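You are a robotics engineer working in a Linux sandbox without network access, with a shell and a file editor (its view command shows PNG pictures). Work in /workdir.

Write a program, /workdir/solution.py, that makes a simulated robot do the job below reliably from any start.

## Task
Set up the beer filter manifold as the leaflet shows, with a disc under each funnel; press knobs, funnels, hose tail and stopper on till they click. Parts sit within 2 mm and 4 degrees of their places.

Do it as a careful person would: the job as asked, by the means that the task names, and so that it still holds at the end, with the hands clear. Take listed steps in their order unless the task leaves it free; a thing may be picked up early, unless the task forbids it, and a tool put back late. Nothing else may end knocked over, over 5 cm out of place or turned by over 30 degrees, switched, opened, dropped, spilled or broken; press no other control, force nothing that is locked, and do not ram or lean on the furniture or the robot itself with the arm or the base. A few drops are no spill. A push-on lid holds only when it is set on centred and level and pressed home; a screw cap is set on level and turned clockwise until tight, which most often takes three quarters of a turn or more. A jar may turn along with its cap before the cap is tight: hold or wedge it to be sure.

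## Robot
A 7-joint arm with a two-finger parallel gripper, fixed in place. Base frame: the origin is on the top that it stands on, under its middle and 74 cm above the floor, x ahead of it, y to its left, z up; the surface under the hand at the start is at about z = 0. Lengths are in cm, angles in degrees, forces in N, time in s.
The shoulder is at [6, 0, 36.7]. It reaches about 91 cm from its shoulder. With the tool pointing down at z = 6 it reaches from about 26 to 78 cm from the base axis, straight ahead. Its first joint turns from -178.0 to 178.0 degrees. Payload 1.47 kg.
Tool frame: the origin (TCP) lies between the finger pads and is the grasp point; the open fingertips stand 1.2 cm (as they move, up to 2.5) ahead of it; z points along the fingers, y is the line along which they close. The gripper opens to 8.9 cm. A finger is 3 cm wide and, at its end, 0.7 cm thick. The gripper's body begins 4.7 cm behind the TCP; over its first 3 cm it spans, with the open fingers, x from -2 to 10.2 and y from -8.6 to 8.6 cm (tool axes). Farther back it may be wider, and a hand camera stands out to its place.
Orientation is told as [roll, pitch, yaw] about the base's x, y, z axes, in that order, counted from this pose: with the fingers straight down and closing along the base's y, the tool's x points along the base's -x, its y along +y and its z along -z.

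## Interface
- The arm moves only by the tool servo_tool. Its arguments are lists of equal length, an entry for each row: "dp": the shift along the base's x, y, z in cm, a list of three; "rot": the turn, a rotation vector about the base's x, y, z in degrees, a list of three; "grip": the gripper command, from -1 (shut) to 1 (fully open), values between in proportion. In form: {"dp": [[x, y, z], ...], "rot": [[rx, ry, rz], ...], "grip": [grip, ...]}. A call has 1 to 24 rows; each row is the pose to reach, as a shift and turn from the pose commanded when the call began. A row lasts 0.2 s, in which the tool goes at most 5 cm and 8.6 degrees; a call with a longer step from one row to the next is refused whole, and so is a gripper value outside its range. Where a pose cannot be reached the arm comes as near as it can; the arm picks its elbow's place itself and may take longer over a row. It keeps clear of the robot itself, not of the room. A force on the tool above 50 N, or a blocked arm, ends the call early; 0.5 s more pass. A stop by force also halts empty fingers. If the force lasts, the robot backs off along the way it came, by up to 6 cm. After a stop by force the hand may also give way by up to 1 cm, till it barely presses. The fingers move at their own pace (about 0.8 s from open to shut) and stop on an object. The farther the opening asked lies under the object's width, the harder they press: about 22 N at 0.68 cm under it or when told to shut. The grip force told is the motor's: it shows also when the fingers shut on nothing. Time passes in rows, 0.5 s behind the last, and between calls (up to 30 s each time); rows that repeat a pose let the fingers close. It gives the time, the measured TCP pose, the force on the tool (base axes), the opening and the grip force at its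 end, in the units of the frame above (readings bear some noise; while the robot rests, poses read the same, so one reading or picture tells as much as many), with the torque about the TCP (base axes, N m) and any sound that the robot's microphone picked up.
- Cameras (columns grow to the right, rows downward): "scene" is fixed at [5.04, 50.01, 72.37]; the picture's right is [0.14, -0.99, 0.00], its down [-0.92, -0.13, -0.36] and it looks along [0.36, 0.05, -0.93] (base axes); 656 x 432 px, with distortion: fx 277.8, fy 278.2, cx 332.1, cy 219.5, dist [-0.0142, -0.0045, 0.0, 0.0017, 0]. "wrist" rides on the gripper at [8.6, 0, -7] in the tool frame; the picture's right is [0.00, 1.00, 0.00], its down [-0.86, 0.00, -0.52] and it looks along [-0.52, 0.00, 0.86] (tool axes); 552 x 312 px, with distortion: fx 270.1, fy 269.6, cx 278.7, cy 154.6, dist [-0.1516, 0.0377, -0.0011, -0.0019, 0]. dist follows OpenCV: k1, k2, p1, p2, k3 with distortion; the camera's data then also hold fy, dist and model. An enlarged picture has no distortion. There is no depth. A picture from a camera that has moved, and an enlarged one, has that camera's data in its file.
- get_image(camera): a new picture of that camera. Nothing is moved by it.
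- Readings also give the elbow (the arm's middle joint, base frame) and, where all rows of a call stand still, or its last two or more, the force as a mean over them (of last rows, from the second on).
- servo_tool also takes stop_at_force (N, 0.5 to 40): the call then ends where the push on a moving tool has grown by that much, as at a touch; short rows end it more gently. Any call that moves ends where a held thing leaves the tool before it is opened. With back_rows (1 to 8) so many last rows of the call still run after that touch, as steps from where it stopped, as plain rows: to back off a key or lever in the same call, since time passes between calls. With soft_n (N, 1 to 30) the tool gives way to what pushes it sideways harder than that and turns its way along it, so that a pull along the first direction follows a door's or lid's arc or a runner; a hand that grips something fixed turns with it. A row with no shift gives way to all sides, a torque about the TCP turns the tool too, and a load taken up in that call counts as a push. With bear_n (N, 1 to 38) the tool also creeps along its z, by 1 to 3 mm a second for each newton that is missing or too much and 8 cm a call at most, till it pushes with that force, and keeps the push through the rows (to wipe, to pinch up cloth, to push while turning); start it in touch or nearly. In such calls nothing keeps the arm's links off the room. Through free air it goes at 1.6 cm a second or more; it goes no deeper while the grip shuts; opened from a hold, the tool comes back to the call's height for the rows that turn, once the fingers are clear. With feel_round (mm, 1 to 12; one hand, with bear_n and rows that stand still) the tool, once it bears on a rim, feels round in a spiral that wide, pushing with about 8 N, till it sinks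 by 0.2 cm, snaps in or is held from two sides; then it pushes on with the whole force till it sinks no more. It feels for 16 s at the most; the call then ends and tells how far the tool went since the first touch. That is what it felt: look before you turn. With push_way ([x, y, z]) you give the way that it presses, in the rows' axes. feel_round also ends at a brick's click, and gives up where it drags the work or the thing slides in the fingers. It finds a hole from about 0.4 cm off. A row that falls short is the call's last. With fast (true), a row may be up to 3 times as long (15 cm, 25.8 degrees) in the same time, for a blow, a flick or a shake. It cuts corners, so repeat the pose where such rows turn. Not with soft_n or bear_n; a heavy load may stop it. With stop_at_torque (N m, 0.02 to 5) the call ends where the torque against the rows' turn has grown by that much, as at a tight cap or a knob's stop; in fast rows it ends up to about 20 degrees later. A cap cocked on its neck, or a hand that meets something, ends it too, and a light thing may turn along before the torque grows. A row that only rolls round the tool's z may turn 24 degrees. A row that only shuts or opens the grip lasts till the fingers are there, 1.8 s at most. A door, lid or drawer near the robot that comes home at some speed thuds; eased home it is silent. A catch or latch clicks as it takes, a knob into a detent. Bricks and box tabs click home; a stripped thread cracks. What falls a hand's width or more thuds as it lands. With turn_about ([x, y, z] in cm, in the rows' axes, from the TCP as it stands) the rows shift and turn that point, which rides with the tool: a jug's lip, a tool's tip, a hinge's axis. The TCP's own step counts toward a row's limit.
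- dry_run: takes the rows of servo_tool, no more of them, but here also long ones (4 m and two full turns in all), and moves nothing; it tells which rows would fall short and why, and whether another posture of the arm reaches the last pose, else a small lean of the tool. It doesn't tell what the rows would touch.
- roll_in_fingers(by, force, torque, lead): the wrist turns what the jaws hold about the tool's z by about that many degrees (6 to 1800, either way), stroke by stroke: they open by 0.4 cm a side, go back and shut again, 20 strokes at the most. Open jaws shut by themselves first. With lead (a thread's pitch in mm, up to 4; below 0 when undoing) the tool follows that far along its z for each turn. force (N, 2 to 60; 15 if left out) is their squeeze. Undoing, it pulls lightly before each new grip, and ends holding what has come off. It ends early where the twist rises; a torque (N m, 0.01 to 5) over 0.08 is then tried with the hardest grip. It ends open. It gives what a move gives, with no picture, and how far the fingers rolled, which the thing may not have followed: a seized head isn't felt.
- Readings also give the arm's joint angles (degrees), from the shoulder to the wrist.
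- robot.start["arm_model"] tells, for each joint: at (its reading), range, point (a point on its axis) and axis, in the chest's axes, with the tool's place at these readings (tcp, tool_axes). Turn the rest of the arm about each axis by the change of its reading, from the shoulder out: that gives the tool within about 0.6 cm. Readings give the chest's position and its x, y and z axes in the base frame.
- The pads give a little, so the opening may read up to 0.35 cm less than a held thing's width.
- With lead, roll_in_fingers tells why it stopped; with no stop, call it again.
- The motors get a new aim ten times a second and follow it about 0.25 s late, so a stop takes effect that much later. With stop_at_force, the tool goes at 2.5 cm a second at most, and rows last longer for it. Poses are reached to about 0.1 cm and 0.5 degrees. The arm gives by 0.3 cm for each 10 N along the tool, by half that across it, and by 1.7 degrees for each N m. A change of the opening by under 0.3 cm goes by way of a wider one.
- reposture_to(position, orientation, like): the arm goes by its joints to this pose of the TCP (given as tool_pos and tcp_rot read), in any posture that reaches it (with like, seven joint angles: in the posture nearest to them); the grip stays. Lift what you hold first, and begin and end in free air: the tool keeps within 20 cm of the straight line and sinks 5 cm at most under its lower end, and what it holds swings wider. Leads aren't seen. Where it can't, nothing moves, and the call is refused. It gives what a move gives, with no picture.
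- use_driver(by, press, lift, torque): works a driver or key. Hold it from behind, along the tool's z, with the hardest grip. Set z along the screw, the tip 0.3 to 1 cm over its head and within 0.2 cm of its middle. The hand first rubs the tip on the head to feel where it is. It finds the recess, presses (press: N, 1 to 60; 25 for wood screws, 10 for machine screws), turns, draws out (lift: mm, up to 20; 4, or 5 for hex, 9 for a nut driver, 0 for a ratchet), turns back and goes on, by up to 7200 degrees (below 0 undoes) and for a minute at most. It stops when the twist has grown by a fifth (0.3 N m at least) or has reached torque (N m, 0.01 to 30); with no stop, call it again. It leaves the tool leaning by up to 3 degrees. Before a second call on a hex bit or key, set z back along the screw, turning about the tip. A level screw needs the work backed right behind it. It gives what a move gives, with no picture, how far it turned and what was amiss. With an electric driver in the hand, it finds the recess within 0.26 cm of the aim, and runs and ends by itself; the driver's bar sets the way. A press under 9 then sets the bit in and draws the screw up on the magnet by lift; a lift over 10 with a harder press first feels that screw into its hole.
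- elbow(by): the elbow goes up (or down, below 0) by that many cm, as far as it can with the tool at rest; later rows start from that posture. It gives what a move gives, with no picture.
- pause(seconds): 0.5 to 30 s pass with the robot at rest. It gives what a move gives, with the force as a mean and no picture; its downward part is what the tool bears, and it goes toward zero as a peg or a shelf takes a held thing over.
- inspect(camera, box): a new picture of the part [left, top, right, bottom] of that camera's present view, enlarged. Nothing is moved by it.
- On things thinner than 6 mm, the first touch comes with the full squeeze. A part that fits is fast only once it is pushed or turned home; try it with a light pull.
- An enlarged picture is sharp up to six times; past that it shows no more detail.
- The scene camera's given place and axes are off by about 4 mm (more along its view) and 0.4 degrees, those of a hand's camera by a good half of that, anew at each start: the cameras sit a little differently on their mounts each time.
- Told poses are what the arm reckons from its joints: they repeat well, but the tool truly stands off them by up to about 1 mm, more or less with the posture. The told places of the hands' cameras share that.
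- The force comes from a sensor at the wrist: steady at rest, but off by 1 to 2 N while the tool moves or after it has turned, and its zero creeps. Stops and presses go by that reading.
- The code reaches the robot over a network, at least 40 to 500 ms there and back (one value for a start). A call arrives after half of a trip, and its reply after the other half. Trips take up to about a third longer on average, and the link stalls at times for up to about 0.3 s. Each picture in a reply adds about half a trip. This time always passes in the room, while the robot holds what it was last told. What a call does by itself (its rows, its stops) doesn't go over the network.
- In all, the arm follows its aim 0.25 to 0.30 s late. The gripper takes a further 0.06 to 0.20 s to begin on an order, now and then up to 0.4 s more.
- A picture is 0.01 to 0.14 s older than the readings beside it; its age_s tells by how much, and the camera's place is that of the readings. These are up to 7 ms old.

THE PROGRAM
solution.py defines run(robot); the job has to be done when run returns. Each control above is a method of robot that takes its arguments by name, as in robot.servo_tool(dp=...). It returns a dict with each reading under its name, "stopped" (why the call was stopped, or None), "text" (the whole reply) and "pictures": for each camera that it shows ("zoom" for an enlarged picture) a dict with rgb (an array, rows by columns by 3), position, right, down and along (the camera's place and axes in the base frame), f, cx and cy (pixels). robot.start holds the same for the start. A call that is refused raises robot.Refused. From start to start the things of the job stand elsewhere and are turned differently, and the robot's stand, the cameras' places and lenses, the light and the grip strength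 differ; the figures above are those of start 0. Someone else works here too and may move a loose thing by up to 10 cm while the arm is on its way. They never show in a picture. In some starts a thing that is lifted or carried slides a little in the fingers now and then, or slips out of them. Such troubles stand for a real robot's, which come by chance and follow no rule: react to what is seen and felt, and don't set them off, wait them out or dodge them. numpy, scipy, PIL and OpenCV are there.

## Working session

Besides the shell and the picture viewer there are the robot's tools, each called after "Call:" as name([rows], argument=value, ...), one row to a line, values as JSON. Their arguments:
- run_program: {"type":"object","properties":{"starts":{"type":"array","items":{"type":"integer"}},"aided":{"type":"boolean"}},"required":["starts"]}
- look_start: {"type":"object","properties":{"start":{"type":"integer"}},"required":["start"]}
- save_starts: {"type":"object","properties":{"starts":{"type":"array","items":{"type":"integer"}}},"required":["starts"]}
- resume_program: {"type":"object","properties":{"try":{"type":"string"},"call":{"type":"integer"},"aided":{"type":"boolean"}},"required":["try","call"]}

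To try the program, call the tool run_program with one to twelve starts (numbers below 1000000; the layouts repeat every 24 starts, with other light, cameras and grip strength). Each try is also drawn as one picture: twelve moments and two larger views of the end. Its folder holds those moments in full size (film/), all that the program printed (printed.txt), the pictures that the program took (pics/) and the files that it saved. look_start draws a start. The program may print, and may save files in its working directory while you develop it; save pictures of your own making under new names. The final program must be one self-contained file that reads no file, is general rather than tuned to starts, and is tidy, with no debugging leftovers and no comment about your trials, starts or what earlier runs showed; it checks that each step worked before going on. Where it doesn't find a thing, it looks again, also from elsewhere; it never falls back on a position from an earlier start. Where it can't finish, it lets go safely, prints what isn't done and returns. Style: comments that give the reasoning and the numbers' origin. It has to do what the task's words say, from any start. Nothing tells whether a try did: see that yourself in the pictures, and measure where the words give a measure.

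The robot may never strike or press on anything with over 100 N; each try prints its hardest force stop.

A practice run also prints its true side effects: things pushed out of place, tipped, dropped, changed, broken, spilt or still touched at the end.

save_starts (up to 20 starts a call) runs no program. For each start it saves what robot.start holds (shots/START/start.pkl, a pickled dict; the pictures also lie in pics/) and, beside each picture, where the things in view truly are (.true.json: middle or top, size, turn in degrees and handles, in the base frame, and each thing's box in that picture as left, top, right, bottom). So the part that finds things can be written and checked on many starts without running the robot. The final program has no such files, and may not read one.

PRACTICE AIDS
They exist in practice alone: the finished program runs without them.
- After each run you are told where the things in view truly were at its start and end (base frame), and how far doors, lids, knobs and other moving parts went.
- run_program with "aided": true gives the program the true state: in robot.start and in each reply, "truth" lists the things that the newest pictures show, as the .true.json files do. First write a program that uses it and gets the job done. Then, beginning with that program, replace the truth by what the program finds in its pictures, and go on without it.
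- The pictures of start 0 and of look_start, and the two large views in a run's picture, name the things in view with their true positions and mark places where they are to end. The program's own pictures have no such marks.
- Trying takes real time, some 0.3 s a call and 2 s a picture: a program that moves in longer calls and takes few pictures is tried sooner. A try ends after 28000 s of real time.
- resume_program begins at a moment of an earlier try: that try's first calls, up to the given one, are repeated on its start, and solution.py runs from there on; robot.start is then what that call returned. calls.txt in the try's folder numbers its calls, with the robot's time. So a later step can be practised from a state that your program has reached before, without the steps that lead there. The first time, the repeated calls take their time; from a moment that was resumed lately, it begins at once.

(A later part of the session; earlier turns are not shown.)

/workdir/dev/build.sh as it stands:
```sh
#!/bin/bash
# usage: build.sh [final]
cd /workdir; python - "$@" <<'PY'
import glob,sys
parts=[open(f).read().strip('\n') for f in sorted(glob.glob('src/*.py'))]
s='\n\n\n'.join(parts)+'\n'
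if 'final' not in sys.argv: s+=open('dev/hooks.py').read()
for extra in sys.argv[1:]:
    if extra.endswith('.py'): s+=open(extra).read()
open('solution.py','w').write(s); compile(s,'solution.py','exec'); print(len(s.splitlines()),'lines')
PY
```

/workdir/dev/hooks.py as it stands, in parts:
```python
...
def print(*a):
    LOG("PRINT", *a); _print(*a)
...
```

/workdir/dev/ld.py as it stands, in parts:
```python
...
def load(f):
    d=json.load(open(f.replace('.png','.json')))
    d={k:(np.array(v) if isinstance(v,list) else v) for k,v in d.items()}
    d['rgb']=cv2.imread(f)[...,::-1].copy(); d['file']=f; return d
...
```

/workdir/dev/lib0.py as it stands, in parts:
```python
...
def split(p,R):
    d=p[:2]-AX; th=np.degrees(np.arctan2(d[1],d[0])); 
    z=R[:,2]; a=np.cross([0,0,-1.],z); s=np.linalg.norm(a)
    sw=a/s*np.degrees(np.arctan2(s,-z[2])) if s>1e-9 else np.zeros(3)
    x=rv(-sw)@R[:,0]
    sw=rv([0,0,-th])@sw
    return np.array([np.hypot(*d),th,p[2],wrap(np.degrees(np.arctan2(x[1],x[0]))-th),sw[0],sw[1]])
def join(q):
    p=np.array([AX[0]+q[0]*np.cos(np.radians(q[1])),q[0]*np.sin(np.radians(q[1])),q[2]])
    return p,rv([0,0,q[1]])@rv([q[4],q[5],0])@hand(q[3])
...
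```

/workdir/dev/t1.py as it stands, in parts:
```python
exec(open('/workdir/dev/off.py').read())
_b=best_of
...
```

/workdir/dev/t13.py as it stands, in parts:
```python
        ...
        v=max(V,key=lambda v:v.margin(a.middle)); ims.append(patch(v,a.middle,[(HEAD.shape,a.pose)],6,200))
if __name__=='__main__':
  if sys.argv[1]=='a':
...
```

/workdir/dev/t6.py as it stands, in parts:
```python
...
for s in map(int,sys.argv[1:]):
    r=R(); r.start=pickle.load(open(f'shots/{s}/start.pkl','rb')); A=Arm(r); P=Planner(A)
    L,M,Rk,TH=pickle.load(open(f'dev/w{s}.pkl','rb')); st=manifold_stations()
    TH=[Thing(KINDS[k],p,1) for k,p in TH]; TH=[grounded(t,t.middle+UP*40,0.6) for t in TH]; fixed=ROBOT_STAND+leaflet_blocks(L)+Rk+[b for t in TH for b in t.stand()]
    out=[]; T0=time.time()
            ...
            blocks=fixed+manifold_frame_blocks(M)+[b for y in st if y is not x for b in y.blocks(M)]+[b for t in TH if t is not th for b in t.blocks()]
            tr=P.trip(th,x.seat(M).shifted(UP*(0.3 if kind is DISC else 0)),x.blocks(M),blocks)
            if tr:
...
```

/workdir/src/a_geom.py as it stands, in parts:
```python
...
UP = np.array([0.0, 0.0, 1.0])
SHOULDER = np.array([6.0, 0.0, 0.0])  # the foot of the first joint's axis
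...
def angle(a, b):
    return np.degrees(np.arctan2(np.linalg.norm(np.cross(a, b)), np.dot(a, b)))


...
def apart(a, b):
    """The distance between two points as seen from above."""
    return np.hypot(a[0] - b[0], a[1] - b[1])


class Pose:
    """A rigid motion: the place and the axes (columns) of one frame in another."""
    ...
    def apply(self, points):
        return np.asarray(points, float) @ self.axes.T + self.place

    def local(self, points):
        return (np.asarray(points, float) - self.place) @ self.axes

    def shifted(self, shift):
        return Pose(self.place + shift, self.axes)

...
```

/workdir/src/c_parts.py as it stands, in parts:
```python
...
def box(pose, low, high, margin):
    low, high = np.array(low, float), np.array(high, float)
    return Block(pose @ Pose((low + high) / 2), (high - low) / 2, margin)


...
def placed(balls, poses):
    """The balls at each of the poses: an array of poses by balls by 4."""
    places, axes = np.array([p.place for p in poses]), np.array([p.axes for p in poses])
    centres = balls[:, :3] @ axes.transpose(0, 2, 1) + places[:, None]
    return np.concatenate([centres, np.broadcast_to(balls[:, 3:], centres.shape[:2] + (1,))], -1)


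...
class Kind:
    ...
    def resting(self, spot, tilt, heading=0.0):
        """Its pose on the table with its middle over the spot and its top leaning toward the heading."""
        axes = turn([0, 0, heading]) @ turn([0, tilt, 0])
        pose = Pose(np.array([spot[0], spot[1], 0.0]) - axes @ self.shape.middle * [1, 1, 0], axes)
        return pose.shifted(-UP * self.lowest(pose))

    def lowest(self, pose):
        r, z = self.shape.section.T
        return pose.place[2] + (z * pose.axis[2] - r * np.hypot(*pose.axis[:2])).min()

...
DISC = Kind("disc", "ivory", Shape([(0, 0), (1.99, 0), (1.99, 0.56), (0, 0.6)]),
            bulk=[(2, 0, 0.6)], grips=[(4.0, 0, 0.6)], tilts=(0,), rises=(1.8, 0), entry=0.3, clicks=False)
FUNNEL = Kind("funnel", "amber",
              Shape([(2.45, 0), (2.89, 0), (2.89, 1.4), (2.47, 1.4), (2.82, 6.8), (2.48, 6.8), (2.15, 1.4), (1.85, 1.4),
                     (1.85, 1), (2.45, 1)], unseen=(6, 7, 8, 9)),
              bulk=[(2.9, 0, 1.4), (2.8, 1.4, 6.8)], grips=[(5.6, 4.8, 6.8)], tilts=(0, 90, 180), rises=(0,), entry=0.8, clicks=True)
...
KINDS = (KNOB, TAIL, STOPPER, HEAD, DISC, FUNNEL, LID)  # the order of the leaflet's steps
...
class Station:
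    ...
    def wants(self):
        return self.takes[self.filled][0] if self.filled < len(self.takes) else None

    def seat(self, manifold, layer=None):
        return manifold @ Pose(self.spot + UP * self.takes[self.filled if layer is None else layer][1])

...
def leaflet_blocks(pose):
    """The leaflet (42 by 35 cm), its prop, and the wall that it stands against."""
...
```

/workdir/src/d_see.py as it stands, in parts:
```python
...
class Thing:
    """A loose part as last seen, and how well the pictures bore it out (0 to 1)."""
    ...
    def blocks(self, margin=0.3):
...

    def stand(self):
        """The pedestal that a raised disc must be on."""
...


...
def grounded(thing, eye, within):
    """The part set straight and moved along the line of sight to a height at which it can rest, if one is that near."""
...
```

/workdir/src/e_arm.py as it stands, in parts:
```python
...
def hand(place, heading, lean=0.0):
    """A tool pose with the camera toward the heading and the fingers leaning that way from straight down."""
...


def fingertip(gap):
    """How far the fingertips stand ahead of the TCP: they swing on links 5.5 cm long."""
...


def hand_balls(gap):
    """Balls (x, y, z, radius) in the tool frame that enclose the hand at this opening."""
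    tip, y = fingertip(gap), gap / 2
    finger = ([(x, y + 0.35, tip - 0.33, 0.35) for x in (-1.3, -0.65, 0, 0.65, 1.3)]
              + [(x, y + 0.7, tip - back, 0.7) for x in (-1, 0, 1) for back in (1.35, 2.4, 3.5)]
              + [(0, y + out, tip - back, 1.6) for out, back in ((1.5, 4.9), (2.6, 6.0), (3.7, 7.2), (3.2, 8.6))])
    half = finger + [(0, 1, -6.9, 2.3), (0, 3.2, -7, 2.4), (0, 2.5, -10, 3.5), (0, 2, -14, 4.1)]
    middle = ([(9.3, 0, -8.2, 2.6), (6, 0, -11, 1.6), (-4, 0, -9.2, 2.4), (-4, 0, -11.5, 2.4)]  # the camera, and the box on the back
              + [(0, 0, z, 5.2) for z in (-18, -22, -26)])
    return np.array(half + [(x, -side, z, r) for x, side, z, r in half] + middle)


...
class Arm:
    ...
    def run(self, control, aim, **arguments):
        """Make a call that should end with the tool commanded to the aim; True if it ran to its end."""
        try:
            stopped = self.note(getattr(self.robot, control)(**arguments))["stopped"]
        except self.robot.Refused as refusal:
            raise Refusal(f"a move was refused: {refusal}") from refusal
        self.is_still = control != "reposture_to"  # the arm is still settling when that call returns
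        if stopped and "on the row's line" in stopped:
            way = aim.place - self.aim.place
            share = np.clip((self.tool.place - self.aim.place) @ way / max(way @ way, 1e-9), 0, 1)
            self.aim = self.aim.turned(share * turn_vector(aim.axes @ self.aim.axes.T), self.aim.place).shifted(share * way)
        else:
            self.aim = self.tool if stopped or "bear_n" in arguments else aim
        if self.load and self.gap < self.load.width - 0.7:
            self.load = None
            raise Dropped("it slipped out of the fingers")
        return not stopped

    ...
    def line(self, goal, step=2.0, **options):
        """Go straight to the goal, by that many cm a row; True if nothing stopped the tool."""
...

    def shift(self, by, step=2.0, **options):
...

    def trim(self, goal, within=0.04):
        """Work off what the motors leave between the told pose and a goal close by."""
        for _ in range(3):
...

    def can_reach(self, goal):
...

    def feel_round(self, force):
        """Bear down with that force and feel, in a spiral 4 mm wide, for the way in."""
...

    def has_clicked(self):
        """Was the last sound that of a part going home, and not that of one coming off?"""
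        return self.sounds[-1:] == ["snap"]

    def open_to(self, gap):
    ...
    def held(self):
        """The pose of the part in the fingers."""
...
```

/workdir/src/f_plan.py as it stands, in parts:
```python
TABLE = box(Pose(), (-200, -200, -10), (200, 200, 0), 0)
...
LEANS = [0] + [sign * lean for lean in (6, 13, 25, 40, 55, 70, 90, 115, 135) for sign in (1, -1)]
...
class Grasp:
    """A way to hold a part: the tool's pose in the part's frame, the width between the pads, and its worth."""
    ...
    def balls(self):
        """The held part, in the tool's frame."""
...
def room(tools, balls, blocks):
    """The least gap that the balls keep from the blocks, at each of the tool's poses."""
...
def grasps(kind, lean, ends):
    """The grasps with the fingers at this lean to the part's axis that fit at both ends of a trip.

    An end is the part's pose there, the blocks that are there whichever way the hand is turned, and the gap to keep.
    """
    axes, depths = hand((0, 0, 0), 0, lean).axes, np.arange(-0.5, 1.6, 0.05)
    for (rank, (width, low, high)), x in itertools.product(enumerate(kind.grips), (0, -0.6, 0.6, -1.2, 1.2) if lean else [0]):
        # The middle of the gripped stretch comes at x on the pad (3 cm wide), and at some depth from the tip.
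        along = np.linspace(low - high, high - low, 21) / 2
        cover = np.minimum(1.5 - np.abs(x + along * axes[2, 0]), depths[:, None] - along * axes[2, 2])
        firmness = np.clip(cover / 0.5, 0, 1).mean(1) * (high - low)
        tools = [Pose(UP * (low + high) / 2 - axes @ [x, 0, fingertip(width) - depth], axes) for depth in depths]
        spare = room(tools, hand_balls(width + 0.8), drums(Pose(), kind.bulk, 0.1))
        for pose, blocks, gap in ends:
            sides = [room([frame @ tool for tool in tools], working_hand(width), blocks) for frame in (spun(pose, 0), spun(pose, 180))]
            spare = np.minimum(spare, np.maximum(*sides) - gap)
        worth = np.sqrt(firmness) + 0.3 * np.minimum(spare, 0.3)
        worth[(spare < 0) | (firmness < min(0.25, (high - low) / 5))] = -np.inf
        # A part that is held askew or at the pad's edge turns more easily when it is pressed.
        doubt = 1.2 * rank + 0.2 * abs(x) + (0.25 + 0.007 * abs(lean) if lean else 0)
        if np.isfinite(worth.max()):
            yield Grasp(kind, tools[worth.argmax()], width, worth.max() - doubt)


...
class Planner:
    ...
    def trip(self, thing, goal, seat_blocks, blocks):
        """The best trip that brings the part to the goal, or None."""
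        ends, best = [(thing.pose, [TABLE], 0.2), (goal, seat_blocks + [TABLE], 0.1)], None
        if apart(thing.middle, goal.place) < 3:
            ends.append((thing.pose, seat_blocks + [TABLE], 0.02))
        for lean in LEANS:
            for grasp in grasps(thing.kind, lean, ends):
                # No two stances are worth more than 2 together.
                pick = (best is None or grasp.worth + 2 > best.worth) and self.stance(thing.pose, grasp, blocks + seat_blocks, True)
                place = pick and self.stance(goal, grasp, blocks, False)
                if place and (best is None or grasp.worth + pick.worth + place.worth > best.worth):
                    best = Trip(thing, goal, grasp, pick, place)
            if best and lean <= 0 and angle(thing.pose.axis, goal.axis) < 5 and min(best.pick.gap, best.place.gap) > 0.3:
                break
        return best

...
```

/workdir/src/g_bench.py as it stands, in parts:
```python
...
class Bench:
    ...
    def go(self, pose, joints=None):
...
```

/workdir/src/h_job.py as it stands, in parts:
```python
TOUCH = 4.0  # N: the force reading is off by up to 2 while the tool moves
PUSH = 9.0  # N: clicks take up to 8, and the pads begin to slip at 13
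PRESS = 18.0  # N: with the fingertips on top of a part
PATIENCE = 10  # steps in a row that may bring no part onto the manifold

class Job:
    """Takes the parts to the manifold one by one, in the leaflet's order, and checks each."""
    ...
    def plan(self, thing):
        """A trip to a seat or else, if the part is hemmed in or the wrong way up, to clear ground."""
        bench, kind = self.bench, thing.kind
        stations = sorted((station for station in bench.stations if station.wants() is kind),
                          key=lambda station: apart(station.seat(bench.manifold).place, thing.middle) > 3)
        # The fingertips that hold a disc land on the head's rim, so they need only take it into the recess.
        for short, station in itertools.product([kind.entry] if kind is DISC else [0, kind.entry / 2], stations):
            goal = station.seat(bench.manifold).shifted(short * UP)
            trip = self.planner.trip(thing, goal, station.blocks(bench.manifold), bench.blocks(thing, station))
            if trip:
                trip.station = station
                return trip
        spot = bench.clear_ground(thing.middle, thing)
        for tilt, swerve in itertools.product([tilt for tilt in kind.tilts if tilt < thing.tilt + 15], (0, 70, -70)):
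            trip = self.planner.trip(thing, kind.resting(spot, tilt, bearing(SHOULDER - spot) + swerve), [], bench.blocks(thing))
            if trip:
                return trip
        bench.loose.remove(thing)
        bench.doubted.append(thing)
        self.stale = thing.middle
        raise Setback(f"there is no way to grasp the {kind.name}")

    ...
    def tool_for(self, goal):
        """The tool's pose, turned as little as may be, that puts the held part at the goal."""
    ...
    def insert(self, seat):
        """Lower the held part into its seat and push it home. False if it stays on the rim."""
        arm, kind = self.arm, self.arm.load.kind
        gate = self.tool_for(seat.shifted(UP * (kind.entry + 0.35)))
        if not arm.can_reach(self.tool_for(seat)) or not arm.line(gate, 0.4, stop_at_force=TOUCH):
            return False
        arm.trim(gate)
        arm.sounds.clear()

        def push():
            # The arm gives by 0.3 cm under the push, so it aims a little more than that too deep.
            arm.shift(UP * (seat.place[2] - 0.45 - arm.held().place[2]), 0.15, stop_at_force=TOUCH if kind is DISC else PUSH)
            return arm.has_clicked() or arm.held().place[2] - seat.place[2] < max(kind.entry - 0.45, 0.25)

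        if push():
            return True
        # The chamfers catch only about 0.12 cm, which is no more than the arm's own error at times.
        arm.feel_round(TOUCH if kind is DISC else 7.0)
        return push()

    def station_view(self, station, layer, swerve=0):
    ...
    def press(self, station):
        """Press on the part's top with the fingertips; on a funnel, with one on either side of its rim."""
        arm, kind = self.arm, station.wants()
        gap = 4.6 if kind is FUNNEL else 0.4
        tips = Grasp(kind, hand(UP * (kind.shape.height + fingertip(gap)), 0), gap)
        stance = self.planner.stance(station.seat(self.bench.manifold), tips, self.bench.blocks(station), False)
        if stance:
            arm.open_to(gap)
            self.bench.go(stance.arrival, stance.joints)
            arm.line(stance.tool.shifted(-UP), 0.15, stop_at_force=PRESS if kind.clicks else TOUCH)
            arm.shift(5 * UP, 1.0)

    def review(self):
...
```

```bash
cd /workdir; python - <<'E'
import sys; sys.path.insert(0,'dev'); from sub import sub
sub('f_plan.py',
('''(0, -0.6, 0.6, -1.2, 1.2) if lean else [0]):''','''(0, -0.6, 0.6, -1.1, 1.1, -1.3, 1.3) if lean else [0]):'''),
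('''(firmness < min(0.25, (high - low) / 5))''','''(firmness < min(0.25, (high - low) ** 2 / 6))'''),
('''        ends, best = [(thing.pose, [TABLE], 0.2), (goal, seat_blocks + [TABLE], 0.1)], None''',
 '''        # A disc on the table is so thin that the fingertips have to come closer to it.
        ends, best = [(thing.pose, [TABLE], 0.12 if thing.kind is DISC else 0.2), (goal, seat_blocks + [TABLE], 0.1)], None'''))
sub('h_job.py',
('''[kind.entry] if kind is DISC else [0, kind.entry / 2]''','''[0.3, 0.45] if kind is DISC else [0, kind.entry / 2]'''))
E
cat > dev/t15.py <<'E'
exec(open('/workdir/dev/off.py').read())
for _f in sorted(glob.glob('/workdir/src/[e-h]*.py')): exec(compile(open(_f).read(),_f,'exec'))
import pickle
class R: pass
def world(s,upto):
    r=R(); r.start=pickle.load(open(f'shots/{s}/start.pkl','rb')); J=Job(r); B=J.bench
    L,M,Rk,TH=pickle.load(open(f'dev/w{s}.pkl','rb'))
    TH=[Thing(KINDS[k],p,1) for k,p in TH]; TH=[grounded(t,t.middle+UP*40,0.6) for t in TH]
    B.manifold=M; B.fixtures=leaflet_blocks(L)+Rk+[b for t in TH for b in t.stand()]; B.table=box(Pose((L.place[0]-21,L.place[1],0)),(-42.5,-65,-30),(42.5,65,30),0)
    done=KINDS[:KINDS.index(upto)]; B.loose=[t for t in TH if t.kind not in done]
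    for x in B.stations:
        while x.wants() in done: x.filled+=1
    return J,B
if __name__=='__main__':
  kind=eval(sys.argv[1]); tilts=eval(sys.argv[2]); N=int(sys.argv[3])
  for s in map(int,sys.argv[4:]):
    J,B=world(s,kind); rng=np.random.default_rng(s); out=[]; T0=time.time()
    while len(out)<N:
        p=B.manifold.apply([rng.uniform(-24,24),rng.uniform(-14,14),0]); th=Thing(kind,kind.resting(p,rng.choice(tilts),rng.uniform(0,360)),1)
        if room([th.pose],kind.balls(),B.blocks())[0]<0: continue
        B.loose.append(th); t0=time.time(); tag='(%.0f,%.0f r%.0f t%.0f)'%(*B.manifold.local(p)[:2],apart(p,SHOULDER),th.tilt)
        try:
            tr=J.plan(th); g=tr.grasp; B.loose.remove(th)
            out.append('a%.0f%s'%(angle(g.tool.axis,-UP),'' if tr.station else 'D%d'%angle(tr.goal.axis,UP)))
        except Setback: out.append('NONE'+tag)
    print(s,'%.0fs'%(time.time()-T0),' '.join(out),flush=True)
E
(OMP_NUM_THREADS=1 timeout 550 python dev/t15.py DISC [0] 12 0 1 2 3 4 5 > dev/o1.txt 2>&1 & OMP_NUM_THREADS=1 timeout 550 python dev/t15.py DISC [0] 12 6 7 8 9 10 11 > dev/o2.txt 2>&1; wait); cat dev/o1.txt dev/o2.txt
```

```text
0 237s NONE(7,-6 r40 t0) a0 a0 a0 NONE(-16,10 r13 t0) NONE(-10,-2 r27 t0) NONE(6,-3 r37 t0) a0 NONE(9,-3 r39 t0) NONE(11,1 r38 t0) NONE(-1,11 r23 t0) NONE(-7,2 r25 t0)
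1 145s a0 a6 a0 a0 NONE(-2,-10 r20 t0) NONE(-14,-7 r31 t0) NONE(-11,-0 r33 t0) a0 a0 NONE(1,-11 r18 t0) NONE(13,3 r28 t0) a0
2 143s NONE(-11,-6 r30 t0) a0 NONE(8,2 r28 t0) a6 a0 NONE(-5,-9 r23 t0) a0 a0 NONE(9,-11 r15 t0) a0 NONE(1,3 r30 t0) a0
6 199s NONE(2,-4 r18 t0) NONE(8,-5 r18 t0) a25 a0 NONE(14,-13 r12 t0) a0 NONE(12,1 r24 t0) a13 NONE(4,-5 r17 t0) a0 NONE(-7,-5 r21 t0) a0
7 138s a0 NONE(-13,-6 r35 t0) a0 NONE(-2,-6 r25 t0) NONE(-12,-2 r36 t0) a0 a0 a0 NONE(-0,-7 r23 t0) NONE(-15,5 r42 t0) a6 a0
8 139s a0 a0 NONE(-3,-4 r41 t0) a6 a0 NONE(-5,3 r35 t0) a6 a0 a6 NONE(0,2 r36 t0) NONE(-12,4 r36 t0) NONE(5,-1 r39 t0)
```

```bash
cd /workdir; python - <<'E'
import sys; sys.path.insert(0,'dev'); from sub import sub
sub('f_plan.py',
('''        worth = np.sqrt(firmness) + 0.3 * np.minimum(spare, 0.3)
''','''        # Pad that is left beyond the stretch keeps hold of a part that slides.
        reserve = depths + (high - low) / 2 * abs(axes[2, 2])
        worth = np.sqrt(firmness) + 0.3 * np.minimum(spare, 0.3) + 0.2 * np.minimum(reserve, 1.6)
'''))
sub('e_arm.py',
('''        if self.load and self.gap < self.load.width - 0.7:''','''        if self.load and self.gap < 0.7:  # no part is that thin'''),
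('''    def has_clicked(self):''','''    def lowest(self):
        """The height of the hand's lowest point."""
        balls = placed(hand_balls(self.gap), [self.tool])[0]
        return (balls[:, 2] - balls[:, 3]).min()

    def has_clicked(self):'''))
sub('h_job.py',
('''PUSH = 9.0  # N: clicks take up to 8, and the pads begin to slip at 13
PRESS = 18.0  # N: with the fingertips on top of a part
PATIENCE = 10 ''','''PUSH = 9.0  # N: most clicks take less, and the pads begin to slip at 13
PRESS = 15.0  # N: for a stiff click, once the part is in its seat
STIFFNESS = 22.0  # N for each cm that the tool is sent on after it has touched
PATIENCE = 12 '''),
('''        # The fingertips that hold a disc land on the head's rim, so they need only take it into the recess.
        for short, station in itertools.product([0.3, 0.45] if kind is DISC else [0, kind.entry / 2], stations):''',
'''        # The fingertips that hold a disc land on the head's rim, and it sinks the rest of the way between them.
        for short, station in itertools.product([1.5] if kind is DISC else [0, kind.entry / 2], stations):'''),
('''        gate = self.tool_for(seat.shifted(UP * (kind.entry + 0.35)))
        if not arm.can_reach(self.tool_for(seat)) or not arm.line(gate, 0.4, stop_at_force=TOUCH):
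            return False
        arm.trim(gate)
        arm.sounds.clear()

        def push():
            # The arm gives by 0.3 cm under the push, so it aims a little more than that too deep.
            arm.shift(UP * (seat.place[2] - 0.45 - arm.held().place[2]), 0.15, stop_at_force=TOUCH if kind is DISC else PUSH)
            return arm.has_clicked() or arm.held().place[2] - seat.place[2] < max(kind.entry - 0.45, 0.25)

        if push():
            return True
        # The chamfers catch only about 0.12 cm, which is no more than the arm's own error at times.
        arm.feel_round(TOUCH if kind is DISC else 7.0)
        return push()
''','''        # What meets the seat first is the part's foot or, round a disc, the fingertips.
        lead = max(arm.held().place[2] - arm.lowest(), 0) if kind is DISC else 0
        gate = self.tool_for(seat.shifted(UP * (kind.entry + lead + 0.35)))
        if not arm.can_reach(self.tool_for(seat)) or not arm.line(gate, 0.4, stop_at_force=TOUCH):
            return False
        arm.trim(gate)
        arm.sounds.clear()

        def push(force):
            arm.shift(UP * (seat.place[2] - force / STIFFNESS - 0.15 - arm.held().place[2]), 0.15, stop_at_force=force)
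            if kind is DISC:
                return arm.held().place[2] < seat.place[2] + 0.22 or arm.lowest() < seat.place[2] + kind.entry + 0.15
            return arm.has_clicked() or arm.held().place[2] < seat.place[2] + max(kind.entry - 0.45, 0.25)

        force = TOUCH if kind is DISC else PUSH
        if not push(force):
            # The chamfers catch only about 0.12 cm, which is no more than the arm's own error at times.
            arm.feel_round(min(force, 7.0))
            if not push(force):
                return False
        if kind.clicks and not arm.has_clicked():
            push(PRESS)
        return True
'''),
('''        gap = 4.6 if kind is FUNNEL else 0.4
        tips = Grasp(kind, hand(UP * (kind.shape.height + fingertip(gap)), 0), gap)
        stance = self.planner.stance(station.seat(self.bench.manifold), tips, self.bench.blocks(station), False)
        if stance:
            arm.open_to(gap)
            self.bench.go(stance.arrival, stance.joints)
            arm.line(stance.tool.shifted(-UP), 0.15, stop_at_force=PRESS if kind.clicks else TOUCH)
            arm.shift(5 * UP, 1.0)
''','''        gap, force = 4.6 if kind is FUNNEL else 0.4, PRESS if kind.clicks else TOUCH
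        stances = (self.planner.stance(station.seat(self.bench.manifold), Grasp(kind, touching(UP * kind.shape.height, lean, gap), gap),
                                       self.bench.blocks(station), False) for lean in LEANS[:7])
        stance = next(filter(None, stances), None)
        if stance:
            arm.open_to(gap)
            self.bench.go(stance.arrival, stance.joints)
            arm.line(stance.tool.shifted(-0.3 * UP), 0.3, stop_at_force=TOUCH)
            arm.shift(-UP * (force / STIFFNESS + 0.4), 0.06, stop_at_force=force)
            arm.shift(5 * UP, 1.0)
'''))
sub('e_arm.py',
('''def hand_balls(gap):''','''def touching(point, lean, gap):
    """A tool pose with the fingertips on the point: flat, or with their lower corner if they lean."""
    axes = hand(point, 0, lean).axes
    return Pose(point - axes @ [-1.4 * np.sign(lean), 0, fingertip(gap)], axes)


def hand_balls(gap):'''))
E
python - <<'E'
exec(open('/workdir/dev/t15.py').read().split("if __name__")[0])
for lean in (0,13,-13,25): 
    t=touching(UP*2,lean,0.4); b=placed(hand_balls(0.4),[t])[0]; i=(b[:,2]-b[:,3]).argmin(); print(lean,b[i].round(2),round(b[i,2]-b[i,3],2))
E
sed -i 's/UP\*(0.3 if kind is DISC else 0)/UP*(1.5 if kind is DISC else 0)/; s/fixed=ROBOT_STAND+/fixed=ROBOT_STAND+POST+/' dev/t6.py
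(OMP_NUM_THREADS=1 python dev/t6.py 0 1 2 3 4 5 > dev/o1.txt 2>&1 & OMP_NUM_THREADS=1 python dev/t6.py 6 7 8 9 10 11 > dev/o2.txt 2>&1; wait); cat dev/o1.txt dev/o2.txt
```

```text
0 [-1.3  -0.55  2.33  0.35] 1.98
13 [ 0.02 -0.55  2.34  0.35] 1.99
-13 [-0.02 -0.55  2.34  0.35] 1.99
25 [-0.05 -0.55  2.34  0.35] 1.99
0 11s knob t0 a-6 w2.4 tip(-0.1,0.40) gap3.9/1.0 1s | knob t0 a0 w2.4 tip(0.0,0.25) gap4.0/0.8 0s | knob t0 a13 w2.4 tip(0.1,0.56) gap3.9/1.1 2s | tail t0 a0 w2.1 tip(0.0,1.55) gap1.7/0.4 0s | pper t0 a0 w2.1 tip(0.0,1.55) gap1.0/0.4 0s | head t0 a0 w4.8 tip(0.0,3.48) gap4.5/2.4 0s | head t0 a0 w4.8 tip(0.0,3.48) gap5.2/2.7 0s | head t0 a6 w4.8 tip(-0.5,3.42) gap1.2/2.2 2s | disc t0 a0 w4.0 tip(0.0,-0.70) gap0.3/4.0 0s | disc t0 a0 w4.0 tip(0.0,-0.70) gap0.3/4.1 0s | disc t0 a6 w4.0 tip(0.1,-0.64) gap0.3/4.2 3s | nnel t0 a0 w5.6 tip(0.0,4.30) gap5.1/4.8 0s | nnel t0 a0 w5.6 tip(0.0,4.30) gap4.7/4.4 0s | nnel t0 a0 w5.6 tip(0.0,4.30) gap8.5/4.4 0s | lid t0 a0 w1.6 tip(0.0,1.15) gap5.7/4.1 0s | lid t0 a0 w1.6 tip(0.0,1.15) gap4.7/4.0 0s | lid t0 a0 w1.6 tip(0.0,1.15) gap39.6/4.0 0s
1 39s knob t0 a-6 w2.4 tip(0.5,0.39) gap0.5/0.8 2s | knob t0 a-6 w2.4 tip(0.5,0.39) gap3.5/0.8 4s | head t0 a0 w4.8 tip(0.0,3.48) gap0.0/2.4 13s | lid t0 a-6 w1.6 tip(0.5,1.29) gap1.0/4.0 2s
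2 12s knob t0 a-6 w2.4 tip(-0.1,0.40) gap4.5/0.8 2s
3 31s knob t0 a-6 w2.4 tip(-0.1,0.40) gap2.6/0.8 3s | knob t0 a-13 w2.4 tip(-0.1,0.56) gap0.2/0.8 7s | knob t0 a-25 w2.4 tip(-0.1,0.81) gap1.1/1.1 5s | tail t0 a6 w2.1 tip(-1.0,1.44) gap1.2/1.2 2s | head t75 a-40 w4.8 tip(-0.7,3.74) gap1.6/2.8 11s
4 36s knob t0 a-6 w2.4 tip(-0.1,0.40) gap4.6/0.8 3s | knob t0 a-6 w2.4 tip(1.0,0.39) gap4.2/0.7 3s | head t70 a-40 w4.8 tip(-0.3,3.36) gap1.0/2.8 10s
5 11s knob t0 a-6 w2.4 tip(-0.1,0.40) gap4.5/0.8 2s
6 30s knob t0 a-13 w2.4 tip(-0.1,0.56) gap6.0/0.8 5s | knob t0 a-13 w2.4 tip(-0.1,0.56) gap1.8/0.8 6s | hose tail t87 NONE [ 32. -28.   1.]
7 29s knob t0 a-13 w2.4 tip(0.5,0.52) gap2.9/0.5 6s | hose tail t89 NONE [ 53. -12.   1.] | head t0 a6 w4.8 tip(0.1,3.48) gap4.5/2.5 3s | disc t0 a-6 w4.0 tip(-0.1,-0.64) gap0.3/3.8 3s | nnel t0 a6 w5.6 tip(-0.4,4.25) gap8.4/4.4 1s | lid t0 a6 w1.6 tip(0.1,1.25) gap29.3/4.1 2s
8 12s 
9 21s knob t0 a-6 w2.4 tip(0.5,0.39) gap2.7/0.8 3s
10 19s knob t0 a-6 w2.4 tip(-0.1,0.40) gap3.9/0.8 3s | knob t0 a6 w2.4 tip(0.1,0.40) gap1.0/0.8 3s
11 22s knob t0 a-13 w2.4 tip(-0.1,0.56) gap5.2/0.8 6s | tail t0 a6 w2.1 tip(-1.0,1.44) gap3.2/1.0 5s | lid t0 a-6 w1.6 tip(-0.1,1.25) gap0.4/4.0 1s
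```

```bash
cd /workdir; sed -i 's/itertools.product(\[1.5\] if kind is DISC/itertools.product([1.7] if kind is DISC/' src/h_job.py; sed -i 's/UP\*(1.5 if kind is DISC/UP*(1.7 if kind is DISC/' dev/t6.py; dev/build.sh
```

```text
1755 lines
```

Call:
run_program(starts=[1,4,5,8])

```text
start 1: the program ran to its end; ended at 1393 s after 967 calls; force stops 0; side effects: none; picture: runs/021_start1/film.png
truly, at the start (base frame, cm): filter manifold middle [30.2, 12.2, 4.1], turned -89.0 degrees; filter head middle [45.4, -0.4, 2.7], turned -52.0 degrees; sintered disc middle [30.8, -14.6, 2.1], turned -78.0 degrees; funnel lid middle [9.9, 25.6, 1.4], turned -154.0 degrees; filter head middle [20.1, -29.6, 3.2], turned -97.0 degrees; sintered disc middle [32.4, -22.4, 2.1], turned -78.0 degrees; funnel lid middle [13.0, 60.7, 1.4], turned 158.0 degrees; filter head middle [21.4, -37.4, 2.7], turned -79.0 degrees; sintered disc middle [34.1, -30.3, 2.1], turned -78.0 degrees; funnel lid middle [42.9, 38.8, 1.4], turned -84.0 degrees; filter funnel middle [36.8, 49.2, 3.4], turned 139.0 degrees; valve knob middle [22.2, 38.6, 1.0], turned 157.0 degrees; filter funnel middle [24.3, 47.3, 3.4], turned 143.0 degrees; valve knob middle [18.2, 20.4, 1.0], turned -19.0 degrees; filter funnel middle [30.1, 57.8, 3.4], turned 90.0 degrees; valve knob middle [47.0, 19.9, 1.0], turned 111.0 degrees
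truly, at the end (base frame, cm): filter manifold middle [30.1, 12.2, 4.1], turned -89.0 degrees; funnel lid middle [9.9, 25.6, 1.4], turned -154.0 degrees; funnel lid middle [13.0, 60.7, 1.4], turned 158.0 degrees; funnel lid middle [42.9, 38.8, 1.4], turned -84.0 degrees; filter funnel middle [30.3, 12.2, 13.5], turned 107.0 degrees; valve knob middle [25.3, 2.6, 5.8], turned -113.0 degrees; filter funnel middle [30.0, 21.8, 13.5], turned 130.0 degrees; valve knob middle [24.8, 21.6, 5.8], turned -68.0 degrees; filter funnel middle [30.6, 3.3, 13.8], turned 37.0 degrees; valve knob middle [25.1, 12.1, 5.8], turned 174.0 degrees; hose tail middle [30.6, -3.3, 7.5], turned 98.0 degrees; end stopper middle [29.9, 27.7, 6.6], turned 158.0 degrees
Looking again, as the disc is not home.
Looking again, as the funnel is not home.
Looking again, as the funnel is not home.
Looking again, as no funnel showed.
Looking again, as no funnel showed.
Looking again, as no funnel showed.
Looking again, as no funnel showed.
Looking again, as no funnel showed.
Looking again, as no funnel showed.
Looking again, as no funnel showed.
Looking again, as no funnel showed.
Looking again, as no funnel showed.
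Looking again, as no funnel showed.
Stopped, as a funnel could not be put on.
Not done: the lid on the left socket.
Not done: the lid on the middle socket.
Not done: the funnel on the right socket.
Not done: the lid on the right socket.

start 4: the program ran to its end; ended at 1130 s after 773 calls; force stops 0; side effects: none; picture: runs/021_start4/film.png
truly, at the start (base frame, cm): filter manifold middle [28.9, 12.0, 4.1], turned -84.0 degrees; filter head middle [27.3, -13.3, 2.0], turned 80.0 degrees; sintered disc middle [33.1, -14.8, 2.1], turned -84.0 degrees; funnel lid middle [25.5, 41.4, 1.4], turned 143.0 degrees; filter head middle [9.9, -25.2, 2.7], turned -88.0 degrees; sintered disc middle [33.9, -22.7, 2.1], turned -84.0 degrees; funnel lid middle [51.1, 42.6, 1.4], turned -26.0 degrees; filter head middle [39.1, -43.3, 2.7], turned 26.0 degrees; sintered disc middle [34.7, -30.7, 2.1], turned -84.0 degrees; funnel lid middle [37.9, 63.5, 1.4], turned 116.0 degrees; filter funnel middle [12.3, 36.6, 3.4], turned -21.0 degrees; valve knob middle [42.7, 31.6, 1.0], turned -17.0 degrees; filter funnel middle [1.1, 36.5, 3.4], turned 94.0 degrees; valve knob middle [34.5, 45.4, 1.0], turned 104.0 degrees; filter funnel middle [11.4, 58.4, 3.4], turned 75.0 degrees; valve knob middle [41.3, 20.0, 1.0], turned 72.0 degrees
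truly, at the end (base frame, cm): filter manifold middle [28.8, 12.0, 4.1], turned -84.0 degrees; filter head middle [28.1, 21.5, 8.3], turned -146.0 degrees; sintered disc middle [29.1, 20.6, 11.2], turned -35.0 degrees; funnel lid middle [25.5, 41.4, 1.4], turned 143.0 degrees; filter head middle [29.0, 12.1, 8.3], turned -9.0 degrees; sintered disc middle [29.3, 11.8, 11.1], turned -20.0 degrees; funnel lid middle [51.1, 42.6, 1.4], turned -26.0 degrees; filter head middle [29.9, 2.6, 8.3], turned 82.0 degrees; sintered disc middle [30.2, 2.0, 11.2], turned -36.0 degrees; funnel lid middle [37.9, 63.5, 1.4], turned 116.0 degrees; filter funnel middle [4.7, -38.0, 3.4], turned 167.0 degrees; valve knob middle [23.8, 11.5, 5.8], turned 35.0 degrees; filter funnel middle [7.3, 38.1, 3.4], turned 71.0 degrees; valve knob middle [24.8, 2.1, 5.8], turned 81.0 degrees; filter funnel middle [11.4, 58.4, 3.4], turned 75.0 degrees; valve knob middle [22.9, 21.0, 5.8], turned 145.0 degrees
Looking again, as the valve knob is not where it was.
Looking again, as the funnel did not go into its seat.
Looking again, as the manifold is not where it was.
Looking again, as the funnel did not go into its seat.
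Looking again, as the funnel did not go into its seat.
Looking again, as the funnel did not go into its seat.
Looking again, as the funnel did not go into its seat.
Stopped, as a funnel could not be put on.
Not done: the funnel on the left socket.
Not done: the lid on the left socket.
Not done: the funnel on the middle socket.
Not done: the lid on the middle socket.
Not done: the funnel on the right socket.
Not done: the lid on the right socket.

start 5: the program ran to its end; ended at 1086 s after 709 calls; force stops 0; side effects: none; picture: runs/021_start5/film.png
truly, at the start (base frame, cm): filter manifold middle [32.7, 2.7, 4.1], turned -87.0 degrees; filter head middle [55.0, -28.6, 2.7], turned -159.0 degrees; sintered disc middle [33.7, -23.0, 2.1], turned -90.0 degrees; funnel lid middle [13.7, 39.3, 1.4], turned 99.0 degrees; filter head middle [13.3, -34.8, 2.7], turned -142.0 degrees; sintered disc middle [33.7, -31.0, 2.1], turned -90.0 degrees; funnel lid middle [46.2, 18.4, 1.4], turned 139.0 degrees; filter head middle [16.0, -51.6, 2.7], turned 83.0 degrees; sintered disc middle [33.7, -39.0, 2.1], turned -90.0 degrees; funnel lid middle [42.0, 29.1, 1.4], turned -108.0 degrees; filter funnel middle [29.2, 39.6, 3.4], turned -126.0 degrees; valve knob middle [35.2, 53.8, 1.0], turned 87.0 degrees; filter funnel middle [10.4, 28.9, 3.4], turned -135.0 degrees; valve knob middle [34.2, 31.4, 1.0], turned 171.0 degrees; filter funnel middle [50.7, 45.3, 3.4], turned 29.0 degrees; valve knob middle [40.1, 44.1, 1.0], turned 14.0 degrees
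truly, at the end (base frame, cm): filter manifold middle [32.7, 2.7, 4.1], turned -87.0 degrees; filter head middle [32.4, 12.2, 8.3], turned -118.0 degrees; sintered disc middle [32.5, 12.2, 10.9], turned -50.0 degrees; funnel lid middle [13.7, 39.3, 1.4], turned 99.0 degrees; filter head middle [32.9, 2.7, 8.3], turned -18.0 degrees; sintered disc middle [4.3, 54.0, 0.3], turned 56.0 degrees; funnel lid middle [46.2, 18.4, 1.4], turned 139.0 degrees; filter head middle [33.4, -6.8, 8.3], turned 153.0 degrees; sintered disc middle [4.7, -38.1, 0.3], turned -86.0 degrees; funnel lid middle [42.0, 29.1, 1.4], turned -108.0 degrees; filter funnel middle [29.2, 39.6, 3.4], turned -126.0 degrees; valve knob middle [28.2, -7.1, 5.8], turned 27.0 degrees; filter funnel middle [10.4, 28.9, 3.4], turned -135.0 degrees; valve knob middle [27.2, 11.9, 5.8], turned -152.0 degrees; filter funnel middle [50.7, 45.3, 3.4], turned 29.0 degrees; valve knob middle [27.7, 2.4, 5.8], turned -140.0 degrees
Looking again, as the filter head lies otherwise than it seemed.
Looking again, as the disc is not home.
Looking again, as the disc is not home.
Looking again, as the disc did not go into its seat.
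Looking again, as the disc did not go into its seat.
Looking again, as the hand did not get to the disc.
Looking again, as the disc did not go into its seat.
Looking again, as the disc did not go into its seat.
Looking again, as the disc did not go into its seat.
Stopped, as a disc could not be put on.
Not done: the disc on the left socket.
Not done: the funnel on the left socket.
Not done: the lid on the left socket.
Not done: the disc on the middle socket.
Not done: the funnel on the middle socket.
Not done: the lid on the middle socket.
Not done: the disc on the right socket.
Not done: the funnel on the right socket.
Not done: the lid on the right socket.

start 8: the program ran to its end; ended at 785 s after 594 calls; force stops 0; side effects: none; picture: runs/021_start8/film.png
truly, at the start (base frame, cm): filter manifold middle [43.7, 1.5, 4.1], turned 90.0 degrees; filter head middle [15.2, -30.8, 2.7], turned -97.0 degrees; sintered disc middle [34.7, -25.5, 2.1], turned -90.0 degrees; funnel lid middle [19.3, 20.8, 1.4], turned -100.0 degrees; filter head middle [28.3, -5.7, 2.7], turned -26.0 degrees; sintered disc middle [34.7, -33.5, 2.1], turned -90.0 degrees; funnel lid middle [44.6, 36.4, 1.4], turned 168.0 degrees; filter head middle [46.9, -39.2, 2.7], turned -47.0 degrees; sintered disc middle [34.7, -41.5, 2.1], turned -90.0 degrees; funnel lid middle [-1.4, 31.5, 1.4], turned -13.0 degrees; filter funnel middle [31.6, 56.4, 3.4], turned 137.0 degrees; valve knob middle [44.4, 28.6, 1.0], turned 129.0 degrees; filter funnel middle [29.0, 45.3, 3.4], turned 9.0 degrees; valve knob middle [44.1, 51.4, 1.0], turned -65.0 degrees; filter funnel middle [13.3, 51.0, 3.4], turned 11.0 degrees; valve knob middle [30.4, 23.3, 1.0], turned -30.0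 degrees
truly, at the end (base frame, cm): filter manifold middle [43.7, 1.5, 4.1], turned 90.0 degrees; funnel lid middle [43.5, -8.0, 17.6], turned 117.0 degrees; funnel lid middle [43.5, 1.5, 17.6], turned 131.0 degrees; funnel lid middle [43.5, 11.0, 17.6], turned -122.0 degrees; filter funnel middle [43.5, 1.5, 13.5], turned 69.0 degrees; valve knob middle [48.7, 1.5, 5.8], turned -109.0 degrees; filter funnel middle [43.5, -8.0, 13.5], turned -31.0 degrees; valve knob middle [48.7, 11.0, 5.8], turned -115.0 degrees; filter funnel middle [43.5, 11.0, 13.5], turned -49.0 degrees; valve knob middle [48.7, -8.0, 5.8], turned -125.0 degrees; hose tail middle [43.5, 17.0, 7.5], turned 145.0 degrees; manifold leaflet middle [61.9, 3.0, 13.3], turned -90.0 degrees
Looking again, as the stopper lies otherwise than it seemed.
Looking again, as the stopper is not home.
```

```bash
cd /workdir; for s in 1 4 5 8; do echo == $s; grep -n "PLAN disc" -A9 runs/021_start$s/log.txt | grep "PLAN disc\|load\|insert\|check disc\|FEEL\|PRINT\|took" | cut -c1-170 | head -24; done
```

```text
== 1
74:[ 316  497s #305] PLAN disc [30.77, -14.66, 1.8] t0 -> left socket a0 w4.0 tip [0.0, -0.9] gaps 0.3 4.77
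77-[ 327  517s #316]   took err [0.0, -0.03, 0.02] gap 3.87 F [0.0, -0.5, 0.0]
79-[ 335  527s #324]   load 0.75 d [-0.05, 0.01, 0.07] turn [0.05, 1.61, 0.0]
80-[ 339  532s #327]   insert True [-0.02, -0.01, -1.27] F [0.12, 0.39, -0.4] []
81-[ 342  536s #330]   check disc True flat 0.89 [-0.0, -0.03] free 0.99 along% 0.52 tilt 0.5
82:[ 346  536s #330] PLAN disc [32.4, -22.49, 1.8] t0 -> middle socket a0 w4.0 tip [0.0, -0.9] gaps 0.3 4.72
85-[ 360  566s #345]   took err [0.03, -0.02, 0.02] gap 3.93 F [0.2, -0.1, -0.1]
87-[ 367  576s #353]   load 0.72 d [-0.06, 0.01, 0.02] turn [0.31, 1.22, -0.0]
88-[ 371  581s #356]   insert True [-0.03, -0.0, -1.26] F [-0.28, -0.24, -0.39] []
89-[ 374  585s #359]   check disc True flat 0.9 [-0.09, -0.09] free 0.9 along% -0.01 tilt 3.01
90:[ 374  585s #359] PLAN disc [34.07, -30.3, 1.8] t0 -> right socket a0 w4.0 tip [0.0, -0.9] gaps 0.3 4.33
94-[ 385  606s #371]   took err [-0.02, -0.02, 0.01] gap 3.87 F [-0.3, 0.0, -0.3]
96-[ 392  614s #378]   load 0.7 d [-0.99, -0.01, 0.57] turn [-0.17, 5.1, -0.0]
97-[ 396  620s #381]   insert True [-0.1, -0.04, -0.81] F [0.59, 0.54, -0.66] []
98-[ 400  623s #384]   check disc False flat 0.7 [-0.01, -0.21] free 0.7 along% -4.51 tilt 2.15
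99-[ 400  623s #384] PRINT Looking again, as the disc is not home.
== 4
83:[ 361  518s #334] PLAN disc [33.05, -14.72, 1.8] t0 -> left socket a0 w4.0 tip [0.0, -0.9] gaps 0.3 3.98
86-[ 370  536s #345]   took err [0.02, -0.01, -0.02] gap 3.93 F [-0.3, 0.7, 0.7]
88-[ 379  548s #354]   load 0.71 d [-0.9, 0.02, 0.43] turn [-0.32, 5.76, -0.0]
89-[ 384  554s #359]   insert True [-0.13, -0.03, -0.93] F [-0.65, 0.15, -0.84] []
90-[ 386  558s #362]   check disc True flat 0.56 [0.15, -0.12] free 0.73 along% -5.44 tilt 1.46
91:[ 386  558s #362] PLAN disc [33.87, -22.7, 1.8] t0 -> middle socket a0 w4.0 tip [0.0, -0.9] gaps 0.3 4.42
94-[ 398  578s #374]   took err [0.0, 0.02, 0.0] gap 3.87 F [-0.1, 0.1, 0.2]
96-[ 406  586s #382]   load 0.68 d [-0.73, 0.01, 0.43] turn [-0.52, 3.44, 0.0]
97-[ 410  591s #385]   insert True [-0.06, -0.02, -0.87] F [0.0, -0.36, -0.2] []
98-[ 413  595s #388]   check disc True flat 0.79 [0.1, -0.15] free 0.81 along% -4.77 tilt 1.28
99:[ 413  595s #388] PLAN disc [34.67, -30.63, 1.8] t0 -> right socket a0 w4.0 tip [0.0, -0.9] gaps 0.3 4.0
102-[ 425  616s #402]   took err [-0.02, 0.0, -0.02] gap 3.87 F [0.0, -0.3, -0.2]
104-[ 434  624s #409]   load 0.65 d [-0.82, 0.02, 0.47] turn [-0.1, 5.0, -0.0]
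105-[ 439  632s #415]   insert True [-0.15, -0.05, -0.91] F [0.15, -0.15, -0.12] []
106-[ 441  636s #418]   check disc True flat 0.61 [0.07, -0.16] free 0.75 along% -5.12 tilt 4.4
== 5
76:[ 286  419s #315] PLAN disc [33.6, -23.08, 1.8] t0 -> left socket a0 w4.0 tip [0.0, -0.9] gaps 0.3 4.07
80-[ 297  439s #326]   took err [-0.01, 0.02, 0.03] gap 3.89 F [0.4, 0.1, -0.3]
82-[ 305  448s #334]   load 0.68 d [-0.72, 0.03, 0.48] turn [-0.64, 4.06, 0.0]
83-[ 310  455s #340]   insert True [-0.1, -0.09, -0.91] F [-0.19, -0.62, -0.38] []
84-[ 312  459s #343]   check disc False flat 0.64 [0.13, -0.19] free 0.72 along% -4.19 tilt 3.66
85-[ 312  459s #343] PRINT Looking again, as the disc is not home.
91:[ 331  488s #364] PLAN disc [33.58, -31.05, 1.8] t0 -> left socket a0 w4.0 tip [0.0, -0.9] gaps 0.3 4.45
94-[ 342  511s #380]   took err [0.06, -0.06, -0.01] gap 3.91 F [0.2, 0.5, -0.4]
96-[ 349  519s #387]   load 0.75 d [-0.24, -0.01, 0.11] turn [0.34, -0.82, -0.0]
97-[ 352  522s #389]   insert False [-0.03, -0.03, -1.67] F [-0.51, 0.22, -1.31] []
99-[ 357  528s #396]   load 0.71 d [0.01, 0.02, 0.65] turn [-0.36, -0.13, -0.01]
100-[ 360  531s #398]   insert False [-0.0, -0.05, -1.02] F [-0.11, -0.26, -0.4] []
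106:[ 378  555s #416] PLAN disc [33.56, -39.03, 1.8] t0 -> left socket a0 w4.0 tip [0.0, -0.9] gaps 0.3 4.67
109-[ 393  582s #435]   took err [0.01, 0.0, 0.01] gap 3.89 F [0.2, -0.6, -0.2]
111-[ 402  591s #442]   load 0.77 d [-0.11, 0.03, 0.22] turn [0.03, 1.9, 0.0]
112-[ 404  594s #444]   insert False [-0.07, 0.03, -1.69] F [0.44, 0.33, -0.51] []
114-[ 411  600s #451]   load 0.78 d [-0.03, 0.0, 0.02] turn [-0.1, -0.14, 0.0]
115-[ 414  603s #453]   insert False [-0.06, -0.03, -1.41] F [0.17, -0.23, 0.2] []
122:[ 466  652s #479] PLAN disc [4.68, -37.97, 0.6] t0 -> left socket a0 w4.0 tip [0.0, -0.45] gaps 11.37 4.16
125-[ 475  666s #489] PRINT Looking again, as the hand did not get to the disc.
127:[ 484  681s #499] PLAN disc [4.53, -37.89, 0.0] t0 -> left socket a0 w4.0 tip [0.0, 0.15] gaps 11.91 4.13
130-[ 495  699s #513]   took err [0.03, -0.0, 0.08] gap 3.96 F [0.0, 0.2, 0.0]
132-[ 505  710s #522]   load 0.73 d [-0.12, 0.02, 0.19] turn [0.06, -0.53, -0.0]
133-[ 533  734s #529]   FEEL [0.17, -0.09, 0.04]
== 8
81:[ 282  416s #317] PLAN disc [34.71, -25.34, 1.8] t0 -> left socket a0 w4.0 tip [0.0, -0.9] gaps 0.3 4.56
84-[ 295  440s #332]   took err [-0.02, 0.0, 0.02] gap 3.93 F [-0.2, 0.0, -0.3]
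86-[ 301  448s #339]   load 0.7 d [0.0, -0.0, 0.05] turn [0.31, 1.52, -0.0]
87-[ 306  454s #345]   insert True [0.05, 0.03, -1.25] F [-0.17, 0.16, -0.7] []
88-[ 308  458s #348]   check disc True flat 0.76 [-0.0, 0.05] free 0.92 along% 0.69 tilt 0.33
89:[ 311  458s #348] PLAN disc [34.72, -33.32, 1.8] t0 -> middle socket a0 w4.0 tip [0.0, -0.9] gaps 0.3 4.33
92-[ 321  478s #359]   took err [0.01, -0.0, 0.0] gap 3.93 F [-0.2, 0.3, -0.1]
94-[ 328  486s #367]   load 0.75 d [-0.09, 0.03, 0.04] turn [-0.94, 1.49, -0.0]
95-[ 332  492s #373]   insert True [-0.04, 0.03, -1.3] F [-0.29, 0.05, -0.49] []
96-[ 335  496s #376]   check disc True flat 0.72 [-0.03, 0.01] free 0.96 along% 0.67 tilt 0.15
97:[ 337  496s #376] PLAN disc [34.77, -41.32, 1.8] t0 -> right socket a0 w4.0 tip [0.0, -0.9] gaps 0.3 4.09
101-[ 347  516s #389]   took err [0.01, -0.03, -0.01] gap 3.93 F [0.0, 0.1, -0.3]
103-[ 355  525s #397]   load 0.75 d [-0.06, 0.0, 0.01] turn [-0.21, 1.57, -0.0]
104-[ 359  532s #403]   insert True [-0.11, -0.0, -1.32] F [0.17, 0.14, -0.41] []
105-[ 362  536s #406]   check disc True flat 0.69 [-0.06, 0.11] free 0.72 along% 0.91 tilt 3.33
```

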